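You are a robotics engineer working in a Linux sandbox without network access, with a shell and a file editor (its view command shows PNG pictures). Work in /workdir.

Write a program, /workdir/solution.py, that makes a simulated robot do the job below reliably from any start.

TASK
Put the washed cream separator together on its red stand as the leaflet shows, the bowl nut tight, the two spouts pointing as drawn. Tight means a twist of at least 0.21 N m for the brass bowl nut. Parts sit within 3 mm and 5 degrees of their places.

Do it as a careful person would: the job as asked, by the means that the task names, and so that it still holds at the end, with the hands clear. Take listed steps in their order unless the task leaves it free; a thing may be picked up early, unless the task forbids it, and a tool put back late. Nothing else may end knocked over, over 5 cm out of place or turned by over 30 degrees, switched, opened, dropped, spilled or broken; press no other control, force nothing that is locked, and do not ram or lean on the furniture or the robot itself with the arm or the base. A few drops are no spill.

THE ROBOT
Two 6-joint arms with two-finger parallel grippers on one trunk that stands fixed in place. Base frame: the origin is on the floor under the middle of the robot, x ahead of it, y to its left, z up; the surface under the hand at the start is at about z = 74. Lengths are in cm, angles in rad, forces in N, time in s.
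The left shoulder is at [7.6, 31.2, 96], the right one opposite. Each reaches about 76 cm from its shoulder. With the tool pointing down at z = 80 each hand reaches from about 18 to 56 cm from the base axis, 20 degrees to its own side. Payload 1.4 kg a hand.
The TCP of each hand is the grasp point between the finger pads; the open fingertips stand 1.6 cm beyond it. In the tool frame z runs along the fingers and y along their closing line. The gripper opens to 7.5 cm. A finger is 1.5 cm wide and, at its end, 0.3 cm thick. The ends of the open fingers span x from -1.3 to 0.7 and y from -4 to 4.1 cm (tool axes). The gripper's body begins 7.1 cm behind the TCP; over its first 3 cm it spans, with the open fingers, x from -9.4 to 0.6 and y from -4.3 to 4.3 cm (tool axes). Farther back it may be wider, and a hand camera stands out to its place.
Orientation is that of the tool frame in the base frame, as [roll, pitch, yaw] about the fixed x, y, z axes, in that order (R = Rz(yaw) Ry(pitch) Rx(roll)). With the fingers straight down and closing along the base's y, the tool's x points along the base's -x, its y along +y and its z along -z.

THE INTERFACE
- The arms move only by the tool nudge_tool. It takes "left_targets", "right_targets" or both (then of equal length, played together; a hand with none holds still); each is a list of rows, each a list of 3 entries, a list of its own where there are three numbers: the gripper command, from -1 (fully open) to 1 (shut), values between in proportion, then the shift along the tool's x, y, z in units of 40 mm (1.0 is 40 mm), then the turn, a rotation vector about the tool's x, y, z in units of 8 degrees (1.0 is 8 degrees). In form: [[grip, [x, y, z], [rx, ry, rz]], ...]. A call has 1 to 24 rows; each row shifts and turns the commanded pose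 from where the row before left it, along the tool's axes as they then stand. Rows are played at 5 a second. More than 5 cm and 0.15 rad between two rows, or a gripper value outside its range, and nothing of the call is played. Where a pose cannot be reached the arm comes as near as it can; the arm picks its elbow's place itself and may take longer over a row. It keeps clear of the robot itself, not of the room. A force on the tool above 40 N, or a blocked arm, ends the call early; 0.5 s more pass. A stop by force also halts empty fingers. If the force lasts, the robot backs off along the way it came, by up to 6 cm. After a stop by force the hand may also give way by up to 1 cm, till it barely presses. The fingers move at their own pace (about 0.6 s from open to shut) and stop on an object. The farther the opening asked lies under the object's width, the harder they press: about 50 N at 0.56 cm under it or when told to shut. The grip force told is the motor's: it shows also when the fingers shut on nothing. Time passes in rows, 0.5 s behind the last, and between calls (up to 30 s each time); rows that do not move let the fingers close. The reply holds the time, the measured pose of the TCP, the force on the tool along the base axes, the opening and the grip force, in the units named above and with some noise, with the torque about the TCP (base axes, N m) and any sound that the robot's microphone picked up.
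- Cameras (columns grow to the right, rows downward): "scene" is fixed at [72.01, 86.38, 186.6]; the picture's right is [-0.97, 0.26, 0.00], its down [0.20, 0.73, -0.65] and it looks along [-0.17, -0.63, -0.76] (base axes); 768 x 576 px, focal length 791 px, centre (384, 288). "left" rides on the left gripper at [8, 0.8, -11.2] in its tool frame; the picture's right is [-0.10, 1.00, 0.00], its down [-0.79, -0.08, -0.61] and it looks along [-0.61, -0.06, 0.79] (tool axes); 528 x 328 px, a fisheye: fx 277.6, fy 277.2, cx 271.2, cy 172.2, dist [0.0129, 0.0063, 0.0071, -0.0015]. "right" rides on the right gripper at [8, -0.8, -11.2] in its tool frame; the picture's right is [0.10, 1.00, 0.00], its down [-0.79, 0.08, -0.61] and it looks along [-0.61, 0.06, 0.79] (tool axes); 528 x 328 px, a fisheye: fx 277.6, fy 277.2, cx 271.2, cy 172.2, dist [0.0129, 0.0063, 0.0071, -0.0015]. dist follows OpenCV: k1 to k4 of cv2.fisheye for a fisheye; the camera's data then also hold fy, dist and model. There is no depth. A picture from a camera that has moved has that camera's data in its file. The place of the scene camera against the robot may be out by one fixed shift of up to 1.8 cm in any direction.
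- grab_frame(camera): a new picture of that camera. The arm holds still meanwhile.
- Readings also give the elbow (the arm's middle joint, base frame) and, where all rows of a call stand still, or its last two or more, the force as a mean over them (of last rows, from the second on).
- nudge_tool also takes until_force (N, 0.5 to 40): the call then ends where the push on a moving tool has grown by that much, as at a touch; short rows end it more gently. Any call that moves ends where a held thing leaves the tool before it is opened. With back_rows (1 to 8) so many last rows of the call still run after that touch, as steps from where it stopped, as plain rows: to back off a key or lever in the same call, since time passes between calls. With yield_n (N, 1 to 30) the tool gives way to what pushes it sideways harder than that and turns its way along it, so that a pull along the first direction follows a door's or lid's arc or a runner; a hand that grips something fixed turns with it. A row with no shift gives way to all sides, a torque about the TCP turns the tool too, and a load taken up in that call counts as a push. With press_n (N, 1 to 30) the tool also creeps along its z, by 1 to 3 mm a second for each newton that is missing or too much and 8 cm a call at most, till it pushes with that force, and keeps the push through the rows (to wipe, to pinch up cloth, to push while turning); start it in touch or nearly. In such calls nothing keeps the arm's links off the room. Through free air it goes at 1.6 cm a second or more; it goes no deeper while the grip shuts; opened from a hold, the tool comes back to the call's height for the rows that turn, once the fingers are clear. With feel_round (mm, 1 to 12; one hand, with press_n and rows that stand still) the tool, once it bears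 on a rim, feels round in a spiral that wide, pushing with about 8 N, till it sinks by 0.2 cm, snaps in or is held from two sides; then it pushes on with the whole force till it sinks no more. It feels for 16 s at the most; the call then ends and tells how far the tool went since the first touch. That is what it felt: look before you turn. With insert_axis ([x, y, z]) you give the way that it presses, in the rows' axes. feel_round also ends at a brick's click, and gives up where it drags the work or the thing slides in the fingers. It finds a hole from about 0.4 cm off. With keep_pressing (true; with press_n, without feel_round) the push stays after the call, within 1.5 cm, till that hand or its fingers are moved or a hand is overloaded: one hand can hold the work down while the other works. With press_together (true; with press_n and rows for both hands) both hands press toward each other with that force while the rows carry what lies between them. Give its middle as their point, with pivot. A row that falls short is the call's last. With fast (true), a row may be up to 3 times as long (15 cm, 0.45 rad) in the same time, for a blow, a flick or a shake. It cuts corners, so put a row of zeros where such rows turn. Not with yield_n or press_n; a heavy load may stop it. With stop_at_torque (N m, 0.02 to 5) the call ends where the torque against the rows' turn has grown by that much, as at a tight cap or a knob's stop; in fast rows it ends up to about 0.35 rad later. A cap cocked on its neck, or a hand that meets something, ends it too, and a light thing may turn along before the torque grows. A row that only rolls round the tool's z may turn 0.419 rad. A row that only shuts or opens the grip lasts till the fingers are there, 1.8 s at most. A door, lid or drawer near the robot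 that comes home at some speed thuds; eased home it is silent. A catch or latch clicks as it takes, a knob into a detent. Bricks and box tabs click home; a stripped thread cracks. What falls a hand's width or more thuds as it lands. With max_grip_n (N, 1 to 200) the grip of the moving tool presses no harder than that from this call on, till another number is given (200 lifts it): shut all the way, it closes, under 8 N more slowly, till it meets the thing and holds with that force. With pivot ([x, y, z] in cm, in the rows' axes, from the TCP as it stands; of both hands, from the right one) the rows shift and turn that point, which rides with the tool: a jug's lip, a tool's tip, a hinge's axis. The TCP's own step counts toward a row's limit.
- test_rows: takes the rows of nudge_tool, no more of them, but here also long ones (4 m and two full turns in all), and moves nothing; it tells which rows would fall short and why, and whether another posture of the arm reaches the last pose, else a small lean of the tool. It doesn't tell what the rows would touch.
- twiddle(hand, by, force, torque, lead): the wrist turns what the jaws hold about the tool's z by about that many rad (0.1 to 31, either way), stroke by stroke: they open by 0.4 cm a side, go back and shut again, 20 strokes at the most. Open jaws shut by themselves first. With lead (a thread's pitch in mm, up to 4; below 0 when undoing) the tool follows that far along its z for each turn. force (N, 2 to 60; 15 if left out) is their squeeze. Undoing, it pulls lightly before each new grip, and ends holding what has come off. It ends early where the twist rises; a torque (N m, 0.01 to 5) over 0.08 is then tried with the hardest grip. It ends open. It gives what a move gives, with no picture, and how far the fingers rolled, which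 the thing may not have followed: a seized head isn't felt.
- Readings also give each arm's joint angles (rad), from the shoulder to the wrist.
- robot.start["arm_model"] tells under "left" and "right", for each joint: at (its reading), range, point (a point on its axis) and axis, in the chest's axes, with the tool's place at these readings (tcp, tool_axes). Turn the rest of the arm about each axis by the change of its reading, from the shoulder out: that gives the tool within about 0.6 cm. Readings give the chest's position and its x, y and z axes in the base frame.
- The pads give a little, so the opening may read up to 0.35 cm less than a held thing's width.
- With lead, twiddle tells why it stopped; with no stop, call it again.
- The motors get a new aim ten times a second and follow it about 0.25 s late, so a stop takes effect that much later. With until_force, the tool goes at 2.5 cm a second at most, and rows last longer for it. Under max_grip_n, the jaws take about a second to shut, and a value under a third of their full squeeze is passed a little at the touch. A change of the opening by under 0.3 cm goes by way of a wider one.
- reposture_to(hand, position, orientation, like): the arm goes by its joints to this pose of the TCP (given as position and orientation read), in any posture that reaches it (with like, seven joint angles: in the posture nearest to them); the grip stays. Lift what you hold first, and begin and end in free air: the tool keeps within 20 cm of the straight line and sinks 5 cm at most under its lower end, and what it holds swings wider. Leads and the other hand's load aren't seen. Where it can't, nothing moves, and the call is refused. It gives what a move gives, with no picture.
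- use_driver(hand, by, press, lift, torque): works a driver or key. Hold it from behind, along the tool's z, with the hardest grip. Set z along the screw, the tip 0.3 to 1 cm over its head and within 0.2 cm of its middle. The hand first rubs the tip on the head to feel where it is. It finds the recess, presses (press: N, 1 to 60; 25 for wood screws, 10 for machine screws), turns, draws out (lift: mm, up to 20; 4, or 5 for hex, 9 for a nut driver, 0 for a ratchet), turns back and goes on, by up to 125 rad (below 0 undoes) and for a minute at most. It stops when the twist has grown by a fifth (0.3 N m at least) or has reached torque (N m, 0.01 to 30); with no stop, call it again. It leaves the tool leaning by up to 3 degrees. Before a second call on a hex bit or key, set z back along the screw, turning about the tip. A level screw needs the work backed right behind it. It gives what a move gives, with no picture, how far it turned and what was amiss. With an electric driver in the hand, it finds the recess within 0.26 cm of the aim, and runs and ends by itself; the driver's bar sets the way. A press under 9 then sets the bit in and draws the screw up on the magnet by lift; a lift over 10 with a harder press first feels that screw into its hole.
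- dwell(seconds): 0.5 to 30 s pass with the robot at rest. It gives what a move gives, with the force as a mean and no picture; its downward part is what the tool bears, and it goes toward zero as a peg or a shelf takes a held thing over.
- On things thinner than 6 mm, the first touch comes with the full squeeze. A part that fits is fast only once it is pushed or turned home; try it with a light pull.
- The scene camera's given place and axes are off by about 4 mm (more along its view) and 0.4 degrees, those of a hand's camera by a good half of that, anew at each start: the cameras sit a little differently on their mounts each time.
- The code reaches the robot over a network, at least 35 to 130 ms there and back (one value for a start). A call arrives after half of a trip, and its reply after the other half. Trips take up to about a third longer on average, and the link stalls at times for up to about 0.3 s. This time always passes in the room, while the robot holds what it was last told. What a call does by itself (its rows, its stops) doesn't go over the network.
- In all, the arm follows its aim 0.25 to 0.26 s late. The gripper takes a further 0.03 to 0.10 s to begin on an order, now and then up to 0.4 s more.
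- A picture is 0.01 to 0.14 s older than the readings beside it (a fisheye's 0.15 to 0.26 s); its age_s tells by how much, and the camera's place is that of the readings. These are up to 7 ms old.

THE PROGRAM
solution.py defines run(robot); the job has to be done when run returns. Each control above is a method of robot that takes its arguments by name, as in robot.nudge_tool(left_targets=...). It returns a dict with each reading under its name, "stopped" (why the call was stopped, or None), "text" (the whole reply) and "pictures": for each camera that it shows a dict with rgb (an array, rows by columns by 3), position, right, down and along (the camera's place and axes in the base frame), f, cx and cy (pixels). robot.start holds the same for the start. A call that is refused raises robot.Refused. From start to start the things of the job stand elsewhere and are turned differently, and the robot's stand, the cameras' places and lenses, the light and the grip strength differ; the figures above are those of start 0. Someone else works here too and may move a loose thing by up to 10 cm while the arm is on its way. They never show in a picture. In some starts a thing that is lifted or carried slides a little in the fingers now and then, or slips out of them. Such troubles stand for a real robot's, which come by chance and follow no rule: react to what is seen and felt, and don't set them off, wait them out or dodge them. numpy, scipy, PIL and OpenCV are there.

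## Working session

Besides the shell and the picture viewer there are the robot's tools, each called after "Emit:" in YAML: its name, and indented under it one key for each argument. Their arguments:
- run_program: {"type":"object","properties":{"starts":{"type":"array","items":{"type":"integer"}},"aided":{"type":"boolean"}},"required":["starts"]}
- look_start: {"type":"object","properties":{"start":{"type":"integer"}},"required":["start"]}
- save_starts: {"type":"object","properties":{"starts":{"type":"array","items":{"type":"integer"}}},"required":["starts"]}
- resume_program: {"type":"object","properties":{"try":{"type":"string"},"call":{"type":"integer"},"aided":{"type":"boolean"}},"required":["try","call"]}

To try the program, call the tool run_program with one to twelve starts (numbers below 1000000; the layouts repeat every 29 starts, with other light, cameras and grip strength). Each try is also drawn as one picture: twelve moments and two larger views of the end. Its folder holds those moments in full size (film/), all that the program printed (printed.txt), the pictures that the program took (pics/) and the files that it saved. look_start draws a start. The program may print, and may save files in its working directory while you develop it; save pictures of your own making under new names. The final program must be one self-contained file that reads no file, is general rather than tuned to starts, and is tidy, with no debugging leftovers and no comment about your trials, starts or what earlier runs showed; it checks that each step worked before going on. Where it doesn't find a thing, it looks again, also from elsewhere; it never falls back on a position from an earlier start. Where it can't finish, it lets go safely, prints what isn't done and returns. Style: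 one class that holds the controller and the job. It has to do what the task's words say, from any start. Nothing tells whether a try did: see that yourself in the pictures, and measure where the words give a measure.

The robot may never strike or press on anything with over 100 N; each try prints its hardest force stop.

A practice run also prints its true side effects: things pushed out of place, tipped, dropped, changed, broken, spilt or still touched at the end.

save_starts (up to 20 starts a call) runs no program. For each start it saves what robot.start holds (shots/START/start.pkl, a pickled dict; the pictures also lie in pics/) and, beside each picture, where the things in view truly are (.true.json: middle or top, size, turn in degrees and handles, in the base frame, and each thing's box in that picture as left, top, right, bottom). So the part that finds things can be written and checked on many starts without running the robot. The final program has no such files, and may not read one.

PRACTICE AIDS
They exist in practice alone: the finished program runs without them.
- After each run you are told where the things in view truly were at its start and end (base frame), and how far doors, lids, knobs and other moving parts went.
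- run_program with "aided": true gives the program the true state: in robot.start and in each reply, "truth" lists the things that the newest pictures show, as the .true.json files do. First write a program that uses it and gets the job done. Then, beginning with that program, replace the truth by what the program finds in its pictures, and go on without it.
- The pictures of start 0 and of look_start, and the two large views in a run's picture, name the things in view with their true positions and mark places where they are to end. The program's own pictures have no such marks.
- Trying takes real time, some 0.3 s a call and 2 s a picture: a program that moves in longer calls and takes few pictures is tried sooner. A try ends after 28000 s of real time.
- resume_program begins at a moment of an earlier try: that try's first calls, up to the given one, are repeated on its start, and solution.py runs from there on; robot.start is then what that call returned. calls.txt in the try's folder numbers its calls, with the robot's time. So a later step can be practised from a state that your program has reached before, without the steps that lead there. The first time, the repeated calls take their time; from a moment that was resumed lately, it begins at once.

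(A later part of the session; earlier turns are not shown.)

```bash
cd /workdir; cat src/f_motion.py; sed -n 1,200p src/g_job.py
```

```text
    # ------------------------------------------------------------ moving

    def play(self, hand, rows, **guards):
        """Plays rows; True if all of them ran."""
        arm = self.arms[hand]
        for first in range(0, len(rows), 24):
            try:
                self.readings = self.robot.nudge_tool(**{hand + "_targets": rows[first:first + 24]}, **guards)
            except self.robot.Refused as refusal:
                raise Unfinished(f"a move was refused ({refusal})") from refusal
            short = any(words in self.readings["text"] for words in ("out of reach", "would meet"))
            if self.readings["stopped"] or short:
                arm.aim, arm.lead = self.reading(hand), np.zeros(6)
                if arm.held and "left the tool" in self.readings["text"]:
                    arm.emptied = True
                    raise Mishap(f"the {arm.held.kind} has slipped out of the fingers")
                return False
        return True

    def move(self, hand, *legs, pace=3.0, rest=1, lead="none", **guards):
        """Takes the tool along these legs at pace cm a row; a single pose is reached in a straight line.

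        The soft arm trails its command. lead says how far the command is to stay ahead of it:
        "none", "same" as in the last move, or "now" for as far as it is at present.
        """
        arm = self.arms[hand]
        start, rows = self.tool(hand, arm.aim), []
        if lead != "same":
            arm.lead = step_between(self.tool(hand), start) * (lead == "now")
        for leg in legs:
            path = line(start, stepped(leg, arm.lead)) if leg.ndim == 2 else stepped(leg, arm.lead)
            steps = step_between(path[:-1], path[1:])
            offsets = joints_for(hand, path)[0] - self.joints(hand, path)[0]
            # The arm's error follows a change of posture slowly, so such a change gets more rows.
            effort = np.max([np.abs(np.diff(offsets, axis=0)).max(1) / 0.016,
                             norm(steps[:, :3]) / pace,
                             norm(steps[:, 3:]) / 0.12 + 1e-4], 0)
            effort = np.r_[0, np.cumsum(effort)]
            marks = np.interp(np.linspace(0, effort[-1], int(effort[-1] + 2))[1:], effort, np.arange(len(path)))
            index = np.minimum(marks.astype(int), len(steps) - 1)
            poses = stepped(path[index], (marks - index)[:, None] * steps[index])
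            for aim in arm_chain(hand, self.joints(hand, poses)[0])[0]:
                row = step_between(np.eye(4), inverse(arm.aim) @ aim)
                parts = int(max(norm(row[:3]) / 4.8, norm(row[3:]) / 0.145)) + 1
                for aim in stepped(arm.aim, np.linspace(0, 1, parts + 1)[1:, None] * step_between(arm.aim, aim)):
                    row = step_between(np.eye(4), inverse(arm.aim) @ aim)
                    rows.append([arm.grip, (row[:3] / 4).tolist(), (row[3:] / (8 * DEG)).tolist()])
                    arm.aim = aim
            start = path[-1]
        return self.play(hand, rows + [[arm.grip, [0, 0, 0], [0, 0, 0]]] * rest, **guards)

    def miss(self, hand, goal):
        return step_between(self.tool(hand), goal)

    def settle(self, hand, goal, tolerance=0.07, rounds=4):
        """Corrects the tool's pose until it is this close to the goal, unless that makes it worse."""
        before = np.inf
        for _ in range(rounds):
            miss = norm(self.miss(hand, goal) * [1, 1, 0.5, 4, 4, 2])
            if miss < tolerance or miss > 1.5 * before + 0.3:
                return
            self.move(hand, goal, pace=0.5, lead="now")
            before = miss

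    def push(self, hand, shift, **guards):
        """Shifts the command by a little, wherever the tool is."""
        arm = self.arms[hand]
        row = [arm.grip, (shift @ arm.aim[:3, :3] / 12).tolist(), [0, 0, 0]]
        arm.aim = pose(shift) @ arm.aim
        self.play(hand, [row] * 3, **guards)

    def travel(self, hand, goal, rest=2):
        """Takes the tool round all known obstacles to the goal."""
        for _ in range(3):
            if self.move(hand, *self.route(hand, self.tool(hand, self.arms[hand].aim), goal).legs, rest=rest):
                return
            if self.readings["stopped"]:
                break
        raise Mishap(f"the {hand} arm stopped on its way")

    def open_to(self, hand, width):
        self.arms[hand].grip = float(np.clip(1 - width / 3.75, -1, 1))
        self.play(hand, [[self.arms[hand].grip, [0, 0, 0], [0, 0, 0]]])

    def shut(self, hand, force):
        self.arms[hand].grip = 1.0
        self.play(hand, [[1.0, [0, 0, 0], [0, 0, 0]]] * 2, max_grip_n=force)

    def around(self, hand, swing, reach, height, tilt):
        """A tool pose in the arm's own plane; swing counts outward from straight ahead."""
        place = arm_base(hand) * [1, 1, 0] + reach * heading(swing * SIDE[hand]) + height * UP
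        return pose(place, tool_axes(swing * SIDE[hand], tilt))

    def park(self, hand):
        goal = self.around(hand, 65 * DEG, 26, 100, 8 * DEG)
        if norm(self.miss(hand, goal)[:3]) > 4:
            self.arms[hand].grip = -1.0
            self.travel(hand, goal)

    # ------------------------------------------------------------ picking up

    def pick(self, plan):
        """Takes a part as planned and lifts it clear."""
        hand, thing, way, arm = plan.hand, plan.thing, plan.way, self.arms[plan.hand]
        clear, yaw = thing.shape.height - way.floor, thing.yaw

        def grasp(height=0.0):
            return pose(self.place(thing) + height * UP, spin(plan.bearing * UP)) @ plan.approach

        self.park(OTHER[hand])
        arm.grip = 1 - way.opening / 3.75
        for _ in range(3):
            self.travel(hand, grasp(clear + 2), rest=3)
            view = self.look(hand)
            if not (seen(view, thing) or thing.fitted):
                self.find_again(view, thing)
                raise Mishap(f"the {thing.kind} is not where it was")
            if abs(wrap(thing.yaw - yaw)) > 8 * DEG:
                raise Mishap(f"the {thing.kind} points another way than it seemed")
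            if norm(self.miss(hand, grasp(clear + 2))[:3]) < 1.2:
                break
        self.move(hand, grasp(clear + 0.4), pace=0.8, lead="now")
        self.settle(hand, grasp(clear + 0.4), tolerance=0.15)
        arrived = self.move(hand, grasp(), pace=0.6, lead="now", until_force=16)
        if arrived:
            self.settle(hand, grasp(), tolerance=0.12, rounds=2)
            self.shut(hand, way.force)
        if not arrived or not -0.45 < self.width(hand) - way.width < 0.28:
            self.open_to(hand, way.opening)
            self.move(hand, grasp(clear + 2), pace=1)
            self.doubt(thing, 0.6, 0.1)
            raise Mishap(f"the fingers missed the {thing.kind}")
        lift = lift_for(thing)
        if not thing.fitted:
            thing.home = self.place(thing).copy()
        self.take_up(hand, thing, way, inverse(plan.grip) @ pose(axes=spin((thing.yaw - plan.bearing) * UP)))
        self.move(hand, raised(self.tool(hand), lift), pace=0.8, rest=3, lead="now")
        self.check_hold(hand)
        if not way.wall and self.thing_pose(thing)[2, 3] < (self.tool(hand) @ arm.grasp)[2, 3] - 1:
            raise Mishap(f"the {thing.kind} has slid down in the fingers")

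    def take_up(self, hand, thing, way, grasp):
        """Notes that the hand now holds this thing, about like this."""
        arm = self.arms[hand]
        arm.held, arm.way, arm.grasp, arm.emptied = thing, way, grasp, False
        self.fade(hand, SLIDE, 0, SLIDE_SPREAD)
        self.assume(thing, None)
        thing.yaw_doubt += 8 * DEG

    def holds(self, hand):
        """Measures how the part lies in the fingers, large ones also from afar; False if it is gone."""
        arm = self.arms[hand]
        if arm.emptied or self.width(hand) < arm.way.width - 1:
            return False
        sightings = [seen(self.look(hand), arm.held)]
        if arm.held.kind in LARGE_PARTS or not sightings[0]:
            sightings.append(seen(self.look("scene"), arm.held))
        arm.hold_seen = any(sightings)
        return arm.hold_seen or not arm.way.wall

    def check_hold(self, hand):
        if not self.holds(hand):
            raise Mishap(f"the {self.arms[hand].held.kind} has slipped out of the fingers")

    # ------------------------------------------------------------ putting down

    def lower(self, hand, target, aside):
        """Lowers the held part onto its target, passing each narrow place with care; True if it got there."""
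        arm = self.arms[hand]
        yaw, floor = self.best_yaw(hand, target)[0], target.seat + target.drop

        def goal(height, offset=np.zeros(3)):
            place = np.r_[self.centre(target)[:2] + aside, TABLE + height] + offset
            return pose(place, spin(yaw * UP)) @ inverse(self.hold(hand))

        for _ in range(3):
            self.travel(hand, goal(target.gates[0] + 2), rest=3)
            self.check_hold(hand)
            if norm(self.miss(hand, goal(target.gates[0] + 2)) * [1, 1, 0.7, 6, 6, 6]) < 1.3:
                break
        if target.carrier and not arm.hold_seen:
            raise Mishap(f"it cannot be seen how the {target.kind} lies in the fingers")
        for gate in target.gates:
            self.move(hand, goal(gate + 0.5), pace=0.5, rest=3, lead="now", until_force=18)
            if gate == target.gates[0] or target.kind in LARGE_PARTS:
                self.check_hold(hand)
            self.settle(hand, goal(gate + 0.35))
        for width in (0.28, 0.45):
            free = (self.move(hand, goal(floor + 0.3), pace=0.4, rest=2, lead="now", until_force=18)
                    and self.miss(hand, goal(floor + 0.3))[2] > -0.3)
            self.move(hand, goal(floor - 0.1), pace=0.3, rest=3, lead="now" if free else "same", until_force=18)
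            if target.snug or self.miss(hand, goal(floor))[2] < -0.25:
                turns = np.linspace(0, 6 * np.pi, 37)
                spiral = width * np.sin(turns / 6)[:, None] * heading(turns)
                self.move(hand, goal(floor - 0.1, spiral), pace=0.12, rest=3, lead="same", until_force=18)
            felt = self.thing_pose(arm.held)[2, 3]
            for thing in self.things:
                self.doubt(thing, 0.08 * bool(thing.fitted and thing.kind in STACKED_PARTS))
            self.check_hold(hand)
            frame = self.thing_pose(arm.held)
            height = max(frame[2, 3], felt - 0.15) - TABLE
            if height < floor + 0.3 and lean(frame) < (1.8 if target.snug and width < 0.4 else 8) * DEG:
                self.settle(hand, goal(floor), tolerance=0.1, rounds=3 * (target.kind in LARGE_PARTS))
                return True
            if height > target.gates[-1] - 0.1:
                break
            self.move(hand, goal(height), pace=0.3)
        return False

    def let_go(self, hand, target):
        """Opens the fingers, and takes the part to stand at its target."""
        arm = self.arms[hand]
        thing = arm.held
        thing.yaw, thing.yaw_doubt = azimuth(self.thing_pose(thing)[:3, 0]), thing.yaw_doubt + 2 * DEG
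        self.open_to(hand, arm.way.opening)
        arm.held = None
        self.assume(thing, target)

    def misfit(self, thing, hand):
        """How far from its seat a fitted part is seen, with 1 as the most that will do; None if it is not seen."""
        step, stand = thing.fitted, self.named("stand")[0]
        self.set_place(thing, self.place(thing), (0.15, 0.15, 0.3), stand)
        thing.wobble = 4 * DEG
        views = [self.look(hand, [thing])]
        if thing.kind in LARGE_PARTS or not seen(views[0], thing):
            views.append(self.look("scene", [thing]))
        views = [view for view in views if seen(view, thing)]
        thing.wobble = 0.0
        if not views:
            return None
        leaning = min(lean(view.fits[thing.slot.start].pose) for view in views)
        for view in views:
            self.examine(view, [thing] if leaning < 3 * DEG and thing.kind in STACKED_PARTS else [])
        aside = level_gap(self.place(thing), self.centre(self.target(step)))
        misfit = max(leaning / step.sway, (self.place(thing)[2] - self.place(stand)[2] - step.seat) / 0.3,
                     aside / (0.22 if thing.kind in STACKED_PARTS else 0.45))
        return misfit / (2.5 if thing.kind in INNER_PARTS else 1)  # their outlines run into each other

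    def inspect(self, thing, hand):
        """Notes whether a fitted part sits right; one without play is then known to be just there."""
        misfit = self.misfit(thing, hand)
        if misfit is not None:
            seated = bool(misfit < 1 + 0.2 * thing.tries)
        else:
            seated = True if thing.guided and thing.kind in INNER_PARTS else None
        if seated and thing.kind not in STACKED_PARTS:
            self.assume(thing, self.target(thing.fitted))
        thing.seated = seated

    def lies_about(self, thing, place):
        """Searches the table round a place for a part that is not seen; True if it is found there."""
        self.forget(thing)
        self.look_near(np.r_[place[:2], TABLE])
        return not self.missing(thing.kind)

    def confirm(self, thing):
        """Whether a fitted part sits right. One not yet seen is looked at from afar, and searched for if it is gone."""
        for standoff in (12, 20):
            if thing.seated is None:
                self.inspect(thing, self.approach(self.place(thing) + thing.shape.height / 2 * UP, standoff))
        if thing.seated is None:
            if self.lies_about(thing, self.place(thing)) or not thing.guided:
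                raise Mishap(f"the {thing.kind} is not seen in its seat")
            self.things.append(thing)
            thing.seated = True
        return thing.seated

    def put(self, hand, target):
        """Brings the held part to its target and lets go; where it is caught, it tries a little to each side."""
        thing = self.arms[hand].held
        for aside in ((0, 0), (0, 0), (0.15, 0), (-0.15, 0), (0, 0.15), (0, -0.15)):
            if self.lower(hand, target, aside):
                self.let_go(hand, target)
                if thing.fitted:
                    thing.guided = True
                    self.inspect(thing, hand)
                    thing.tries += 1
                return self.withdraw(hand, thing, target)
            rise = TABLE + target.gates[0] + 2 - self.thing_pose(thing)[2, 3]
            self.move(hand, raised(self.tool(hand), rise), pace=0.8)
        raise Mishap(f"the {thing.kind} does not go in")

    def withdraw(self, hand, thing, target):
        """Raises the open hand clear of the part that it has put down."""
        top = TABLE + max(target.gates[0], target.seat + thing.shape.height)
        tips = transform(self.tool(hand), FINGERTIP)[0, 2]
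        self.move(hand, raised(self.tool(hand), top + 1.5 - tips), pace=1, rest=3, lead="now")

    def set_down(self, hand, step):
        """Puts the held part out of the hand: back on its rest, or on a free spot of the table."""
        thing = self.arms[hand].held
        spots = [] if thing.kind in RESTS else self.free_spots(thing)
        targets = [self.target(step, spot) for spot in spots or [thing.home]]
        self.put(hand, min(targets, key=lambda target: self.best_yaw(hand, target)[1]))

    def recover(self, step):
        """Frees the hands after a mishap, and looks for a part that has been lost."""
        for hand in HANDS:
```

```bash
cd /workdir; sed -n 200,400p src/g_job.py; cat dev/k5.py dev/exp.py dev/mk.py
```

```text
        for hand in HANDS:
            thing = self.arms[hand].held
            if thing and self.holds(hand):
                self.set_down(hand, step)
            elif thing:
                last, target = self.thing_pose(thing)[:3, 3], self.target(step)
                self.let_go(hand, target)
                self.move(hand, raised(self.tool(hand), 3), pace=1)
                if not self.lies_about(thing, last) and level_gap(last, self.centre(target)) < 3:
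                    self.things.append(thing)  # it may have fallen into its seat

    # ------------------------------------------------------------ the bowl nut

    def steady_bowl(self, hand, base, hold):
        """Grips the bowl by the flange of its base, so that it cannot spin on the stand."""
        def grasp(back=0.0):
            return pose(self.place(base)) @ hold @ pose(-back * UP)

        self.arms[hand].grip = -1.0
        self.travel(hand, grasp(6), rest=3)
        self.look(hand)
        self.move(hand, grasp(3.5), pace=0.8, rest=3, lead="now")
        self.look(hand)
        self.settle(hand, grasp(3.5), tolerance=0.1)
        if self.move(hand, grasp(), pace=0.6, lead="now", until_force=18):
            self.settle(hand, grasp(), tolerance=0.15, rounds=1)
        self.shut(hand, FLANGE_GRIP.force)
        if abs(self.width(hand) - FLANGE_GRIP.width) > 0.6:
            raise Mishap("the fingers missed the bowl's flange")
        self.push(hand, -0.5 * UP, until_force=15)

    def nut_rise(self, base, nut):
        """How far the nut still is above the hood."""
        return self.place(nut)[2] - self.place(base)[2] + base.fitted.seat - NUT_HOME

    def screw(self, plan, base, nut):
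        """Turns the nut stroke by stroke until it is down and has taken the twist twice running.

        The bowl can rock on the stand, so the strokes keep to the axis that was seen before the first.
        """
        hand, way, stops, higher = plan.hand, GRIPS["nut"][0], 0, 0.0

        def on_nut(shares, height=0.0):
            turns = plan.start - np.asarray(shares, float)[..., None] * plan.stroke
            return pose(self.place(nut) + (height + higher) * UP, spin(turns * UP)) @ plan.grip

        self.arms[hand].grip = 1 - way.opening / 3.75
        self.travel(hand, on_nut(0, 3), rest=3)
        self.look(hand)
        self.move(hand, on_nut(0), pace=0.6, rest=3, lead="now", until_force=18)
        self.look(hand)
        for _ in range(int(11 * 2 * np.pi / plan.stroke)):
            self.settle(hand, on_nut(0), tolerance=0.2, rounds=1)
            self.shut(hand, NUT_GRIP)
            if not -0.4 < self.width(hand) - way.width < 0.7 or higher > 0.5:
                raise Mishap("the fingers missed the nut")
            if self.width(hand) > way.width + 0.2:  # they are on the hood's neck
                self.open_to(hand, way.opening)
                higher += 0.15
                continue
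            self.move(hand, on_nut(np.linspace(0, 1, 13), -0.2), rest=2, lead="now", stop_at_torque=NUT_TWIST)
            twisted = "torque" in (self.readings["stopped"] or "")
            done = wrap(plan.start - bearing_of(self.tool(hand))) / plan.stroke
            self.open_to(hand, way.opening)
            self.state[nut.slot] -= min(NUT_PITCH * done * plan.stroke / (2 * np.pi), self.nut_rise(base, nut)) * UP
            self.move(hand, on_nut(np.linspace(done, 0, 13)), rest=3)
            stops = stops + 1 if twisted else 0
            if stops >= (2 if self.nut_rise(base, nut) < 0.5 else 4):
                return
        raise Mishap("the nut does not come tight")

    def release_bowl(self, turner, steadier):
        self.open_to(turner, 6)
        self.move(turner, raised(self.tool(turner), 3), pace=1)
        self.park(turner)
        self.push(steadier, 0.5 * UP)
        self.open_to(steadier, 7.5)
        self.move(steadier, self.tool(steadier) @ pose(-6 * UP), pace=0.8, rest=3, lead="now")

    def tighten(self):
        """Screws the nut down with one hand while the other steadies the bowl."""
        base, nut = self.named("base")[0], self.named("nut")[0]
        for _ in range(3):
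            plan = self.plan_turning(base, nut)
            turner, steadier = plan.hand, OTHER[plan.hand]
            try:
                self.park(turner)
                self.steady_bowl(steadier, base, plan.hold)
                self.screw(plan, base, nut)
                tight = True
            except Mishap as mishap:
                print(f"Trying again: {mishap}.")
                tight = False
            self.release_bowl(turner, steadier)
            self.set_place(nut, np.r_[self.place(base)[:2], self.place(nut)[2]], (0.1, 0.1, 0.25), base)
            self.look(steadier)
            if tight and self.nut_rise(base, nut) < 0.35:
                return
        raise Unfinished("the bowl nut could not be tightened")

    # ------------------------------------------------------------ the job

    def carry(self, plan, target):
        if plan.cost > IMPOSSIBLE:
            raise Mishap(f"no hand can reach the {target.kind}")
        try:
            self.pick(plan)
        except Mishap:
            self.failures.append(plan)
            raise
        self.put(plan.hand, target)

    def fetch_early(self):
        """Moves the parts to a better place that the growing separator would bar the way to."""
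        later = self.imagined()
        for step in LEAFLET:
            for thing in later.waiting(step.kind)[:1]:
                cost = later.plan(thing, later.target(step)).cost
                spots = self.free_spots(self.same(thing)) if cost > AWKWARD else []
                relay = self.plan_relay(self.same(thing), step, later, spots)
                if relay.cost < cost - 1:
                    try:
                        self.carry(relay.plan, relay.target)
                    except Mishap as mishap:
                        print(f"Left for later: {mishap}.")
                        self.recover(step)
                later.assume(thing, later.target(step))

    def pointing_error(self, thing):
        """How far a fitted part's pipe is from the way that the leaflet shows."""
        if thing.fitted.turn is None:
            return 0.0
        stand = self.named("stand")[0]
        for marked in (stand, thing):
            for lookout in range(3):
                if marked.yaw_doubt > DEG:
                    self.look(self.approach(self.place(marked) + 4 * UP, 10 + 5 * lookout))
        if max(stand.yaw_doubt, thing.yaw_doubt) > 20 * DEG:
            raise Unfinished(f"it cannot be seen which way the {thing.kind} has to point")
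        return abs(wrap(thing.yaw - stand.yaw - thing.fitted.turn))

    def fit(self, step):
        """Carries out one step of the leaflet, and again as long as the result is not right."""
        for tries in range(9):
            try:
                self.recover(step)
                placed = [thing for thing in self.things if thing.fitted == step]
                if placed and self.confirm(placed[0]) and self.pointing_error(placed[0]) < (1.8 + 0.3 * tries) * DEG:
                    return
                thing, target = (placed or self.loose(step.kind))[0], self.target(step)
                plan = self.plan(thing, target)
                spots = self.free_spots(thing) if plan.cost > AWKWARD and not placed else []
                relay = self.plan_relay(thing, step, self, spots)
                if relay.cost < plan.cost - 1:
                    plan, target = relay.plan, relay.target
                self.carry(plan, target)
            except Mishap as mishap:
                print(f"Trying again: {mishap}.")
        raise Unfinished(f"the {step.kind} could not be fitted")

    def stand_down(self, step):
        """Puts down what is still held and takes both hands clear."""
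        for action in (partial(self.recover, step), *(partial(self.park, hand) for hand in HANDS)):
            try:
                action()
            except (Mishap, Unfinished) as trouble:
                print(f"While clearing away: {trouble}.")

    def run(self):
        steps = list(LEAFLET)
        try:
            self.survey()
            self.fetch_early()
            while steps:
                self.fit(steps[0])
                if steps[0].kind == "nut":
                    self.tighten()
                steps.pop(0)
            print("The cream separator is put together.")
        except (Mishap, Unfinished) as trouble:
            print(f"Stopped: {trouble}. Not done: {', '.join(step.kind for step in steps)}.")
        self.stand_down((steps or LEAFLET)[0])
def job(A):
    A.run(); A.focus=None; A.look('scene'); st=A.place(A.named('stand')[0])
    for t in A.things: T('END',A.versus(t),f2(A.place(t)-st))

import pickle, time, base64, os, sys, traceback, resource
CAP=2700
np.set_printoptions(suppress=True,linewidth=220,precision=2)
NAMES={'bowl base':'base','black sealing ring':'ring','disc holder':'holder','bowl hood':'hood','white milk spout':'white spout','yellow cream spout':'yellow spout','blue float chamber':'chamber','orange float':'float','milk tank':'tank','brass bowl nut':'nut','black tank stopper':'plug'}
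def truth_list(T):
    out=[]
    for t in (T['things'] if isinstance(T,dict) else T):
        if 'foot_top_z' not in t or 'yaw' not in t or 'centre' not in t: continue
        p=np.array(t['centre'][:2]+t['foot_top_z'][:1]); a=np.radians(t['yaw'])
        if 'spout' in t['name']: p-=2.85*heading(a)
        out.append((NAMES.get(t['name'],t['name']),p,a,t))
    return out
TR=open('trace.txt','w',buffering=1)
def T(*a): _print(*a,file=TR)
import builtins; _print=builtins.print
def print(*a,**k):
    _print(*a,**k)
    if TR is not sys.stdout: T('PRINT',*a)
def f2(v,n=2): return '('+' '.join(f'{x:.{n}f}' for x in np.ravel(v))+')'
class Rec:
    def __init__(s,r): s.r=r; s.start=r.start; s.count=0; s.f=open('log.pkl','wb'); pickle.dump(('start',{},r.start,None),s.f); s.Refused=r.Refused; s.A=None; s.n0=0; s.truth=[]; s.views=[]
    def __getattr__(s,n):
        def f(**k):
            snap=s.A.snap() if n=='grab_frame' and s.A else None
            r=getattr(s.r,n)(**k); pickle.dump((n,k,r,snap),s.f); s.f.flush(); s.count+=1
            if r.get('time_s',0)>CAP: raise SystemError('time cap')
            if n=='grab_frame': s.truth=truth_list(r.get('truth',[]))
            return r
        return f
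def _slim(o):
    return Record(**{k:v for k,v in vars(o).items() if k!='shape'})
class P_(pickle.Pickler):
    def persistent_id(s,o):
        if isinstance(o,Record) and hasattr(o,'gaps'):
            for k,v in SHAPES.items():
                if v is o: return ('S',k)
            for k,v in RESTS.items():
                if v is o: return ('R',k)
class U_(pickle.Unpickler):
    def persistent_load(s,i): return (SHAPES if i[0]=='S' else RESTS)[i[1]]
def unsnap(b,robot=None,cls=None):
    import io; cls=cls or Exp; A=cls.__new__(cls); A.__dict__.update(U_(io.BytesIO(b)).load()); A.robot=robot; return A
class Exp(Assembler):
    def snap(s):
        import io; b=io.BytesIO(); P_(b).dump({k:v for k,v in s.__dict__.items() if k not in('robot','readings')}|{'readings':{k:v for k,v in s.readings.items() if k!='pictures'}}); return b.getvalue()
    def n(s): return s.robot.n0+s.robot.count
    def ckpt(s,tag): open(f'ck_{tag}_{s.n()}.pkl','wb').write(s.snap()); T('CK',tag,s.n())
    def true_of(s,t):
        p=s.thing_pose(t)[:3,3]; c=[x for x in s.robot.truth if x[0]==t.kind]
        return min(c,key=lambda x:np.linalg.norm(x[1]-p)) if c else None
    def versus(s,t):
        F=s.thing_pose(t); x=s.true_of(t); o=f'{t.kind}{f2(F[:3,3])}'
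        if lean(F)>.001: o+=f' lean{lean(F)/DEG:.1f}'
        if t.kind in('stand',*PIPES): o+=f' yaw{azimuth(F[:3,0])/DEG:.1f}±{t.yaw_doubt/DEG:.1f}'
        if x: o+=f' TRUE{f2(x[1]-F[:3,3])} tilt{x[3]["tilt"]}'+(f' yaw{x[3]["yaw"]}' if t.kind in (*PIPES,'nut') else '')
        if t.kind=='nut': o+=''.join(f' base{f2(b[1],1)} t{b[3]["tilt"]} y{b[3]["yaw"]}' for b in s.robot.truth if b[0]=='base')
        return o
    def note(s,h): 
        r=s.readings; return f"F{f2(r[h+'_wrist_force'],0)} Tz{r[h+'_ft_torque'][2]}/{r[OTHER[h]+'_ft_torque'][2]} w{r[h+'_width']} g{r[h+'_grip_force']} "+' '.join(l[:150] for l in r['text'].split('\n') if not l.startswith(('left_','right_','chest','time','left j','right j','stops so','truth','left j','right j')))
    def move(s,h,*legs,**k):
        ok=super().move(h,*legs,**k); g=legs[-1] if legs[-1].ndim==2 else legs[-1][-1]; e=s.miss(h,g)
        T(s.n(),' ',h[0],sys._getframe(1).f_code.co_name,f2(g[:3,3],1),'miss',f2(e[:3]),f2(e[3:]/DEG,1),s.note(h)); return ok
    def shut(s,h,f): super().shut(h,f); T(s.n(),' ',h[0],'shut',s.note(h))
    def open_to(s,h,w): super().open_to(h,w); T(s.n(),' ',h[0],'open',s.note(h))
    def route(s,h,a,b):
        t=time.time(); r=super().route(h,a,b); T('    route risk %.2f legs %d top %.0f %.1fs'%(r.risk,len(r.legs),max(l[:,2,3].max() for l in r.legs),time.time()-t)); return r
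    def plan(s,t,target):
        t0=time.time(); p=super().plan(t,target)
        if p.cost<1e9 and not getattr(s,'quiet',0): T('PLAN',t.kind,p.hand,'cost %.2f tilt %.0f askew %.0f floor %.1f'%(p.cost,np.arccos(-p.grip[2,2])/DEG,wrap(p.bearing-azimuth(s.place(t)-arm_base(p.hand)))/DEG,p.way.floor),f2(p.approach[:3,3],1),'%.1fs'%(time.time()-t0))
        return p
    def plan_turning(s,b,n):
        t0=time.time(); p=super().plan_turning(b,n); az=lambda h:azimuth(s.place(b)-arm_base(h)); s.focus=n
        T('TURNPLAN cost %.1f turner %s tilt %.0f from %.0f by %.0f | hold tilt %.0f askew %.0f back %.1f'%(p.cost,p.hand,np.arccos(-p.grip[2,2])/DEG,wrap(p.start-az(p.hand))/DEG,p.stroke/DEG,np.arccos(-p.hold[2,2])/DEG,wrap(bearing_of(p.hold)-az(OTHER[p.hand]))/DEG,np.hypot(*p.hold[:2,3])),'%.1fs'%(time.time()-t0)); return p
    def pick(s,p): s.focus=p.thing; super().pick(p)
    def misfit(s,t,h):
        s.focus=t; n=s.n(); m=super().misfit(t,h); o=s.place(t)-s.place(s.named('stand')[0])
        T('MISFIT',t.kind,m if m is None else '%.2f'%m,f2(o-t.fitted.seat*UP),'lean',f2([lean(v.fits[t.slot.start].pose)/DEG for v in s.robot.views[n-s.n():] if seen(v,t)],1),s.versus(t)); return m
    def lower(s,h,target,aside):
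        r=super().lower(h,target,aside); T('LOWER',target.kind,r,aside); return r
    def pointing_error(s,t):
        e=super().pointing_error(t); st=s.named('stand')[0]
        if t.kind in PIPES: T('POINT %.1f stand %.1f±%.1f'%(e/DEG,st.yaw/DEG,st.yaw_doubt/DEG),s.versus(t))
        return e
    def fit(s,step): T('STEP',step.kind,'t %.0f'%s.readings['time_s']); super().fit(step); s.ckpt(str(LEAFLET.index(step)))
    def plan_relay(s,t,step,later,spots):
        if not spots: return super().plan_relay(t,step,later,spots)
        t0=time.time(); s.quiet=True; later.quiet=True; r=super().plan_relay(t,step,later,spots); s.quiet=False; later.quiet=False
        T('RELAY',t.kind,len(spots),'cost %.1f'%r.cost,f2(r.target.spot,0) if r.cost<1e9 else '','%.0fs'%(time.time()-t0)); return r
    def look(s,c,also=()):
        t0=time.time(); v=super().look(c,also); s.robot.views=s.robot.views[-3:]+[v]; sc=lambda t:('%.2f'%v.fits[t.slot.start].score if v.fits.get(t.slot.start) else '-')
        f=getattr(s,'focus',None)
        T(s.n(),'LOOK',c,'ok',sum(x is True for x in v.found.values()),'lost',[t.kind+sc(t) for t in s.things if seen(v,t) is False],*([seen(v,f),sc(f),s.versus(f)] if f else []))
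        return v
def run(robot):
    R=Rec(robot)
    if CK:
        A=unsnap(base64.b64decode(CK),R); R.n0=CKN; A.readings=robot.start
    else: A=Exp(R)
    R.A=A; t0=time.time()
    try: job(A)
    except Exception: e=traceback.format_exc(); T(e); print(e[-400:])
    finally: R.f.close(); print('calls',A.n(),'real %.0f'%(time.time()-t0),'cpu %.0f'%time.process_time(),'MB',resource.getrusage(0).ru_maxrss//1024)
import sys,glob,base64
s=''.join(open(f).read() for f in sorted(glob.glob('/workdir/src/[a-m]_*.py')))+open('/workdir/dev/exp.py').read()+open(sys.argv[1]).read()
if len(sys.argv)>2:
    f=glob.glob(sys.argv[2])[0]; n=int(f[:-4].split('_')[-1]); print(f,'call',n); s+=f"\nCK={base64.b64encode(open(f,'rb').read())!r}\nCKN={n}\n"
else: s+="\nCK=None\n"
open('/workdir/solution.py','w').write(s); compile(s,'s','exec')
```

```bash
cd /workdir; ls runs/027_start0 runs/027_start0/film; wc -l runs/027_*/trace.txt; cut -c1-260 runs/027_start0/trace.txt | head -120
```

```text
runs/027_start0:
calls.txt
ck_0_59.pkl
ck_10_376.pkl
ck_11_445.pkl
ck_12_656.pkl
ck_13_691.pkl
ck_14_718.pkl
ck_15_745.pkl
ck_16_776.pkl
ck_17_816.pkl
ck_1_89.pkl
ck_2_118.pkl
ck_3_147.pkl
ck_4_177.pkl
ck_5_209.pkl
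ck_6_239.pkl
ck_7_271.pkl
ck_8_303.pkl
ck_9_325.pkl
film
film.png
log.pkl
pics
printed.txt
solution.py
trace.txt

runs/027_start0/film:
00_0s.png
01_122s.png
02_291s.png
03_773s.png
04_1134s.png
05_1257s.png
06_1305s.png
07_1334s.png
08_1414s.png
09_1450s.png
10_1470s.png
11_1490s.png
  1058 runs/027_start0/trace.txt
   896 runs/027_start10/trace.txt
  1206 runs/027_start12/trace.txt
   908 runs/027_start13/trace.txt
  1000 runs/027_start16/trace.txt
   803 runs/027_start18/trace.txt
   926 runs/027_start20/trace.txt
   398 runs/027_start21/trace.txt
   415 runs/027_start26/trace.txt
   991 runs/027_start28/trace.txt
   893 runs/027_start3/trace.txt
   955 runs/027_start6/trace.txt
 10449 total
    route risk 0.53 legs 1 top 100 1.0s
1   l travel (17.0 53.6 100.0) miss (0.05 0.04 -0.01) (0.1 -0.3 0.4) F(0 0 0) Tz-0.01/-0.01 w7.51 g0.1 
    route risk 1.07 legs 1 top 102 1.0s
2   r travel (17.0 -53.6 100.0) miss (0.14 -0.12 -0.11) (-0.2 -0.3 0.4) F(1 -2 2) Tz-0.03/-0.01 w7.52 g0.1 
3 LOOK scene ok 0 lost []
    route risk 0.14 legs 2 top 101 0.9s
4   l travel (29.6 8.1 101.0) miss (-0.05 -0.14 0.00) (-0.1 -0.2 -0.1) F(-4 2 -2) Tz0.01/-0.05 w7.51 g0.1 
5 LOOK left ok 4 lost []
    route risk 0.00 legs 1 top 101 0.5s
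6   l travel (17.4 5.5 101.0) miss (-0.21 -0.06 0.06) (0.4 0.0 0.2) F(1 -2 2) Tz0.0/-0.03 w7.51 g0.1 
7 LOOK left ok 4 lost []
    route risk 0.67 legs 1 top 101 1.1s
8   l travel (25.8 11.7 101.0) miss (0.13 0.15 -0.03) (0.5 0.2 -0.0) F(-1 1 -1) Tz0.01/-0.02 w7.51 g0.0 
9 LOOK left ok 2 lost []
    route risk 0.67 legs 1 top 101 1.1s
10   l travel (33.0 28.7 101.0) miss (0.34 0.03 0.01) (-0.4 -0.1 -0.0) F(2 0 2) Tz0.01/-0.07 w7.51 g0.1 
11 LOOK left ok 2 lost []
    route risk 0.17 legs 1 top 101 0.5s
12   l travel (17.0 53.6 100.0) miss (0.15 0.07 -0.06) (-0.3 -0.0 0.1) F(-1 -0 0) Tz0.02/-0.04 w7.51 g0.2 
    route risk 0.14 legs 1 top 101 0.7s
13   r travel (29.6 -16.9 101.0) miss (0.15 -0.18 0.18) (0.1 -0.4 0.1) F(2 1 1) Tz0.03/-0.03 w7.52 g0.0 
14 LOOK right ok 2 lost []
    route risk 0.00 legs 1 top 101 0.3s
15   r travel (17.8 -5.7 101.0) miss (0.17 -0.05 0.02) (0.1 0.1 0.4) F(1 2 1) Tz-0.01/-0.01 w7.52 g0.0 
16 LOOK right ok 2 lost []
    route risk 0.41 legs 1 top 101 0.8s
17   r travel (29.6 -16.9 101.0) miss (0.13 -0.06 -0.15) (-0.2 -0.1 -0.5) F(4 1 1) Tz0.05/0.0 w7.52 g0.1 
18 LOOK right ok 3 lost []
    route risk 0.41 legs 1 top 101 0.8s
19   r travel (32.5 -35.1 101.0) miss (0.20 -0.13 -0.26) (0.1 -0.5 -0.2) F(-2 1 -2) Tz0.04/-0.01 w7.52 g0.1 
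20 LOOK right ok 2 lost []
    route risk 0.00 legs 1 top 101 0.3s
21   r travel (17.0 -53.6 100.0) miss (-0.03 -0.17 -0.14) (0.1 0.3 -0.4) F(-1 3 -1) Tz-0.08/0.01 w7.52 g0.0 
PLAN base right cost 0.02 tilt 40 askew 15 floor 5.6 (-0.5 -0.0 7.1) 1.5s
PLAN ring right cost 0.12 tilt 45 askew 1 floor 0.1 (-0.8 -0.0 1.5) 1.0s
PLAN holder left cost 0.22 tilt 50 askew -79 floor 2.1 (-0.5 -0.0 3.5) 0.6s
PLAN silver disc right cost 0.03 tilt 45 askew 0 floor -0.6 (-0.8 -0.0 0.9) 1.3s
PLAN silver disc left cost 0.01 tilt 40 askew -5 floor -0.6 (-0.7 -0.0 0.9) 0.6s
PLAN silver disc left cost 0.00 tilt 35 askew -1 floor -0.6 (-0.7 -0.0 1.0) 0.7s
PLAN silver disc left cost 0.00 tilt 35 askew -1 floor -0.6 (-0.7 -0.0 1.0) 0.3s
PLAN silver disc left cost 0.00 tilt 35 askew 1 floor -0.6 (-0.7 -0.0 1.0) 1.3s
PLAN silver disc left cost 0.02 tilt 40 askew -5 floor -0.6 (-0.7 -0.0 0.9) 0.7s
PLAN brass disc left cost 0.00 tilt 35 askew 4 floor -0.6 (-0.7 -0.0 1.0) 0.6s
PLAN hood right cost 0.04 tilt 40 askew 17 floor 0.8 (-0.6 -0.0 2.3) 0.5s
PLAN nut left cost 6.45 tilt 55 askew -89 floor 0.4 (-0.8 -0.0 1.7) 0.6s
22 LOOK scene ok 18 lost []
RELAY nut 10 cost 6.9 (32 -3 74) 10s
PLAN white spout left cost 3.61 tilt 70 askew -18 floor 5.1 (-0.4 -5.6 6.1) 1.0s
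23 LOOK scene ok 18 lost []
PLAN yellow spout right cost 0.45 tilt 15 askew -102 floor 1.9 (-0.5 5.6 3.6) 0.8s
PLAN chamber right cost 0.00 tilt 30 askew 4 floor 1.7 (-0.5 -5.6 3.3) 0.5s
PLAN float right cost 0.01 tilt 30 askew -16 floor 0.8 (-0.6 -0.0 2.5) 0.4s
PLAN tank right cost 0.00 tilt 32 askew -2 floor 6.2 (-0.5 -8.3 7.8) 0.4s
PLAN plug right cost 0.05 tilt 45 askew -31 floor 7.7 (-0.6 -0.0 9.2) 0.4s
STEP base t 45
PLAN base right cost 0.02 tilt 40 askew 15 floor 5.6 (-0.5 -0.0 7.1) 1.2s
    route risk 0.00 legs 2 top 100 1.2s
25   r travel (59.8 -4.6 86.4) miss (0.10 0.15 -0.23) (0.3 -0.4 0.5) F(-7 -3 -1) Tz-0.04/0.0 w4.02 g0.1 
26 LOOK right ok 9 lost ['base0.51'] False 0.51 base(60.39 -4.23 74.01) TRUE(0.41 0.63 -0.01) tilt0
27 LOOK scene ok 19 lost [] True 0.56 base(60.39 -4.22 74.01) TRUE(0.41 0.62 -0.01) tilt0
PRINT Trying again: the base is not where it was.
PLAN base left cost 0.05 tilt 50 askew 12 floor 5.6 (-0.3 -0.0 7.0) 0.6s
    route risk 0.25 legs 2 top 100 0.2s
29   r travel (17.0 -53.6 100.0) miss (-0.24 -0.11 -0.34) (0.2 0.3 0.3) F(-1 2 -3) Tz-0.03/0.02 w7.48 g0.1 
    route risk 0.17 legs 2 top 100 1.6s
31   l travel (60.0 -3.9 86.2) miss (-0.35 -0.32 -0.47) (0.3 0.5 -0.4) F(-7 4 0) Tz0.05/-0.01 w3.98 g0.2 
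32 LOOK left ok 5 lost [] True 0.54 base(60.43 -4.08 74.03) TRUE(0.37 0.48 -0.03) tilt0
33   l pick (60.1 -4.0 84.6) miss (0.30 0.01 0.12) (-0.3 -0.1 0.2) F(-3 4 1) Tz0.01/0.01 w3.98 g0.2 
34   l settle (60.1 -4.0 84.6) miss (-0.09 0.15 -0.03) (0.1 0.2 0.3) F(-7 4 0) Tz0.0/-0.03 w3.98 g0.1 
35   l settle (60.1 -4.0 84.6) miss (-0.01 0.17 -0.01) (0.1 0.0 0.0) F(-0 -0 2) Tz-0.06/-0.03 w3.98 g0.1 
36   l settle (60.1 -4.0 84.6) miss (0.11 -0.07 0.30) (-0.2 -0.3 -0.1) F(3 -2 0) Tz-0.02/-0.01 w3.98 g0.1 
37   l settle (60.1 -4.0 84.6) miss (-0.03 0.09 -0.13) (-0.0 -0.2 -0.0) F(1 -2 1) Tz-0.01/-0.03 w3.98 g0.0 
38   l pick (60.1 -4.0 81.0) miss (0.15 -0.07 -0.07) (-0.1 -0.2 -0.0) F(1 -1 2) Tz0.01/-0.05 w3.98 g0.0 
39   l settle (60.1 -4.0 81.0) miss (0.00 0.07 0.02) (0.1 0.1 -0.1) F(-6 4 1) Tz0.01/-0.03 w3.98 g0.1 
40   l shut F(-0 1 1) Tz0.01/-0.04 w1.08 g49.8 
41   l pick (60.1 -4.0 83.5) miss (0.27 -0.27 0.90) (-0.5 -0.8 0.0) F(0 0 -3) Tz-0.01/-0.03 w1.08 g49.8 
42 LOOK left ok 5 lost [] True 0.62 base(60.14 -3.79 75.40) lean0.2 TRUE(0.26 0.59 -0.00) tilt1
43 LOOK scene ok 16 lost [] True 0.50 base(60.11 -3.79 75.42) lean0.3 TRUE(0.29 0.59 -0.02) tilt1
    route risk 0.46 legs 3 top 95 0.4s
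44   l travel (46.1 -7.4 91.9) miss (0.42 -0.23 0.30) (-0.6 -0.9 -0.2) F(-4 4 -1) Tz0.04/-0.04 w1.09 g50.3 
45 LOOK left ok 6 lost [] True 0.61 base(46.02 -7.17 84.32) lean0.5 TRUE(0.28 0.57 -0.02) tilt1
46 LOOK scene ok 18 lost [] True 0.47 base(45.97 -7.16 84.33) lean0.5 TRUE(0.33 0.56 -0.03) tilt1
47   l lower (46.1 -7.4 90.6) miss (-0.13 -0.11 -0.05) (-0.5 -0.2 -0.2) F(-4 4 -1) Tz0.02/-0.04 w1.09 g50.1 
48 LOOK left ok 8 lost [] True 0.64 base(46.31 -7.44 83.35) lean0.5 TRUE(0.29 0.44 -0.05) tilt1
49 LOOK scene ok 18 lost [] True 0.48 base(46.29 -7.44 83.37) lean0.5 TRUE(0.41 0.44 -0.07) tilt1
50   l settle (46.2 -7.4 90.5) miss (-0.08 0.04 -0.07) (0.2 0.1 0.0) F(1 -1 1) Tz0.06/-0.01 w1.09 g49.6 
51   l settle (46.2 -7.4 90.5) miss (0.02 -0.02 0.09) (0.1 0.0 0.0) F(2 -2 -1) Tz0.05/0.0 w1.09 g49.3 
52   l lower (46.2 -7.4 89.5) miss (0.07 -0.00 -0.12) (0.2 0.2 0.0) F(-0 0 2) Tz0.03/-0.01 w1.09 g50.1 
53   l lower (46.2 -7.4 89.1) miss (0.04 -0.06 -0.08) (0.1 0.2 0.1) F(0 0 1) Tz0.05/-0.02 w1.09 g50.4 
54 LOOK left ok 8 lost [] True 0.61 base(46.31 -7.56 81.78) lean0.3 TRUE(0.29 0.46 0.02) tilt0
55 LOOK scene ok 18 lost [] True 0.57 base(46.29 -7.56 81.80) lean0.2 TRUE(0.31 0.46 0.00) tilt0
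LOWER base True (0, 0)
56   l open F(-3 3 0) Tz0.03/-0.03 w4.01 g0.0 
57 LOOK left ok 8 lost [] True 0.60 base(46.28 -7.55 81.79) TRUE(0.32 0.45 0.01) tilt0
58 LOOK scene ok 18 lost [] True 0.57 base(46.28 -7.56 81.80) TRUE(0.32 0.46 -0.00) tilt0
MISFIT base 0.16 (-0.03 -0.00 -0.00) lean (0.5 0.6) base(46.28 -7.56 81.80) TRUE(0.32 0.46 -0.00) tilt0
59   l withdraw (46.1 -7.5 93.5) miss (-0.26 0.36 0.26) (0.3 0.3 0.1) F(1 0 -2) Tz0.01/-0.01 w4.01 g0.0 
CK 0 59
STEP ring t 144
PLAN ring right cost 0.12 tilt 45 askew 2 floor 0.1 (-0.8 -0.0 1.5) 0.3s
    route risk 0.23 legs 2 top 100 0.5s
61   l travel (17.0 53.6 100.0) miss (-0.22 -0.30 0.11) (-0.1 0.2 0.3) F(0 1 1) Tz-0.01/-0.01 w7.5 g0.0 
    route risk 0.31 legs 2 top 100 0.6s
63   r travel (37.0 4.9 79.3) miss (0.02 0.02 -0.19) (0.4 -0.3 0.1) F(-2 -3 3) Tz-0.03/-0.02 w7.48 g0.1 
64 LOOK right ok 6 lost [] True 0.45 ring(37.49 5.43 75.38) TRUE(0.31 0.57 0.02) tilt0
65   r pick (37.0 4.8 77.7) miss (-0.03 -0.04 0.01) (-0.1 0.2 0.1) F(-0 -0 2) Tz0.03/0.01 w7.48 g0.0 
66   r pick (37.0 4.8 76.9) miss (0.01 0.04 0.04) (0.1 0.0 0.0) F(-2 -2 2) Tz-0.05/0.02 w7.48 g0.1 
67   r shut F(-1 -0 2) Tz0.01/-0.04 w6.53 g10.2 
68   r pick (37.0 4.9 79.5) miss (-0.01 0.00 0.26) (-0.2 0.2 -0.0) F(0 0 -3) Tz0.0/-0.05 w6.53 g10.4 
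69 LOOK right ok 6 lost [] True 0.56 ring(37.44 5.45 77.67) lean0.1 TRUE(0.36 0.55 -0.07) tilt0
    route risk 0.23 legs 3 top 97 0.1s
70   r travel (45.6 -8.0 94.1) miss (0.22 0.32 -0.10) (0.3 -0.2 -0.2) F(-0 -1 1) Tz-0.03/-0.05 w6.53 g9.9 
71 LOOK right ok 12 lost [] True 0.61 ring(45.95 -8.04 92.78) lean0.4 TRUE(0.35 0.44 -0.08) tilt0
72   r lower (45.7 -7.9 92.6) miss (-0.13 -0.37 -0.02) (0.1 -0.0 -0.2) F(-2 -1 1) Tz0.04/-0.02 w6.53 g10.0 
73 LOOK right ok 12 lost [] True 0.60 ring(46.50 -7.34 91.11) lean0.1 TRUE(0.30 0.44 -0.11) tilt0
74   r settle (45.8 -7.9 92.4) miss (0.01 -0.07 0.24) (0.2 -0.2 0.0) F(3 2 1) Tz0.04/-0.03 w6.53 g9.8 
75   r settle (45.8 -7.9 92.4) miss (-0.09 0.06 -0.08) (-0.2 0.2 0.2) F(4 2 1) Tz0.01/-0.03 w6.53 g10.3 
76   r settle (45.8 -7.9 92.4) miss (-0.07 0.05 -0.10) (-0.2 0.2 0.1) F(-0 1 -2) Tz-0.01/-0.02 w6.53 g10.2 
77   r settle (45.8 -7.9 92.4) miss (0.01 -0.07 -0.05) (-0.1 0.1 0.0) F(0 -0 -1) Tz0.03/-0.02 w6.53 g10.1 
78   r lower (45.8 -7.9 85.0) miss (0.30 0.19 -0.16) (0.0 -0.1 0.1) F(-0 1 1) Tz-0.02/0.01 w6.53 g10.5 
```

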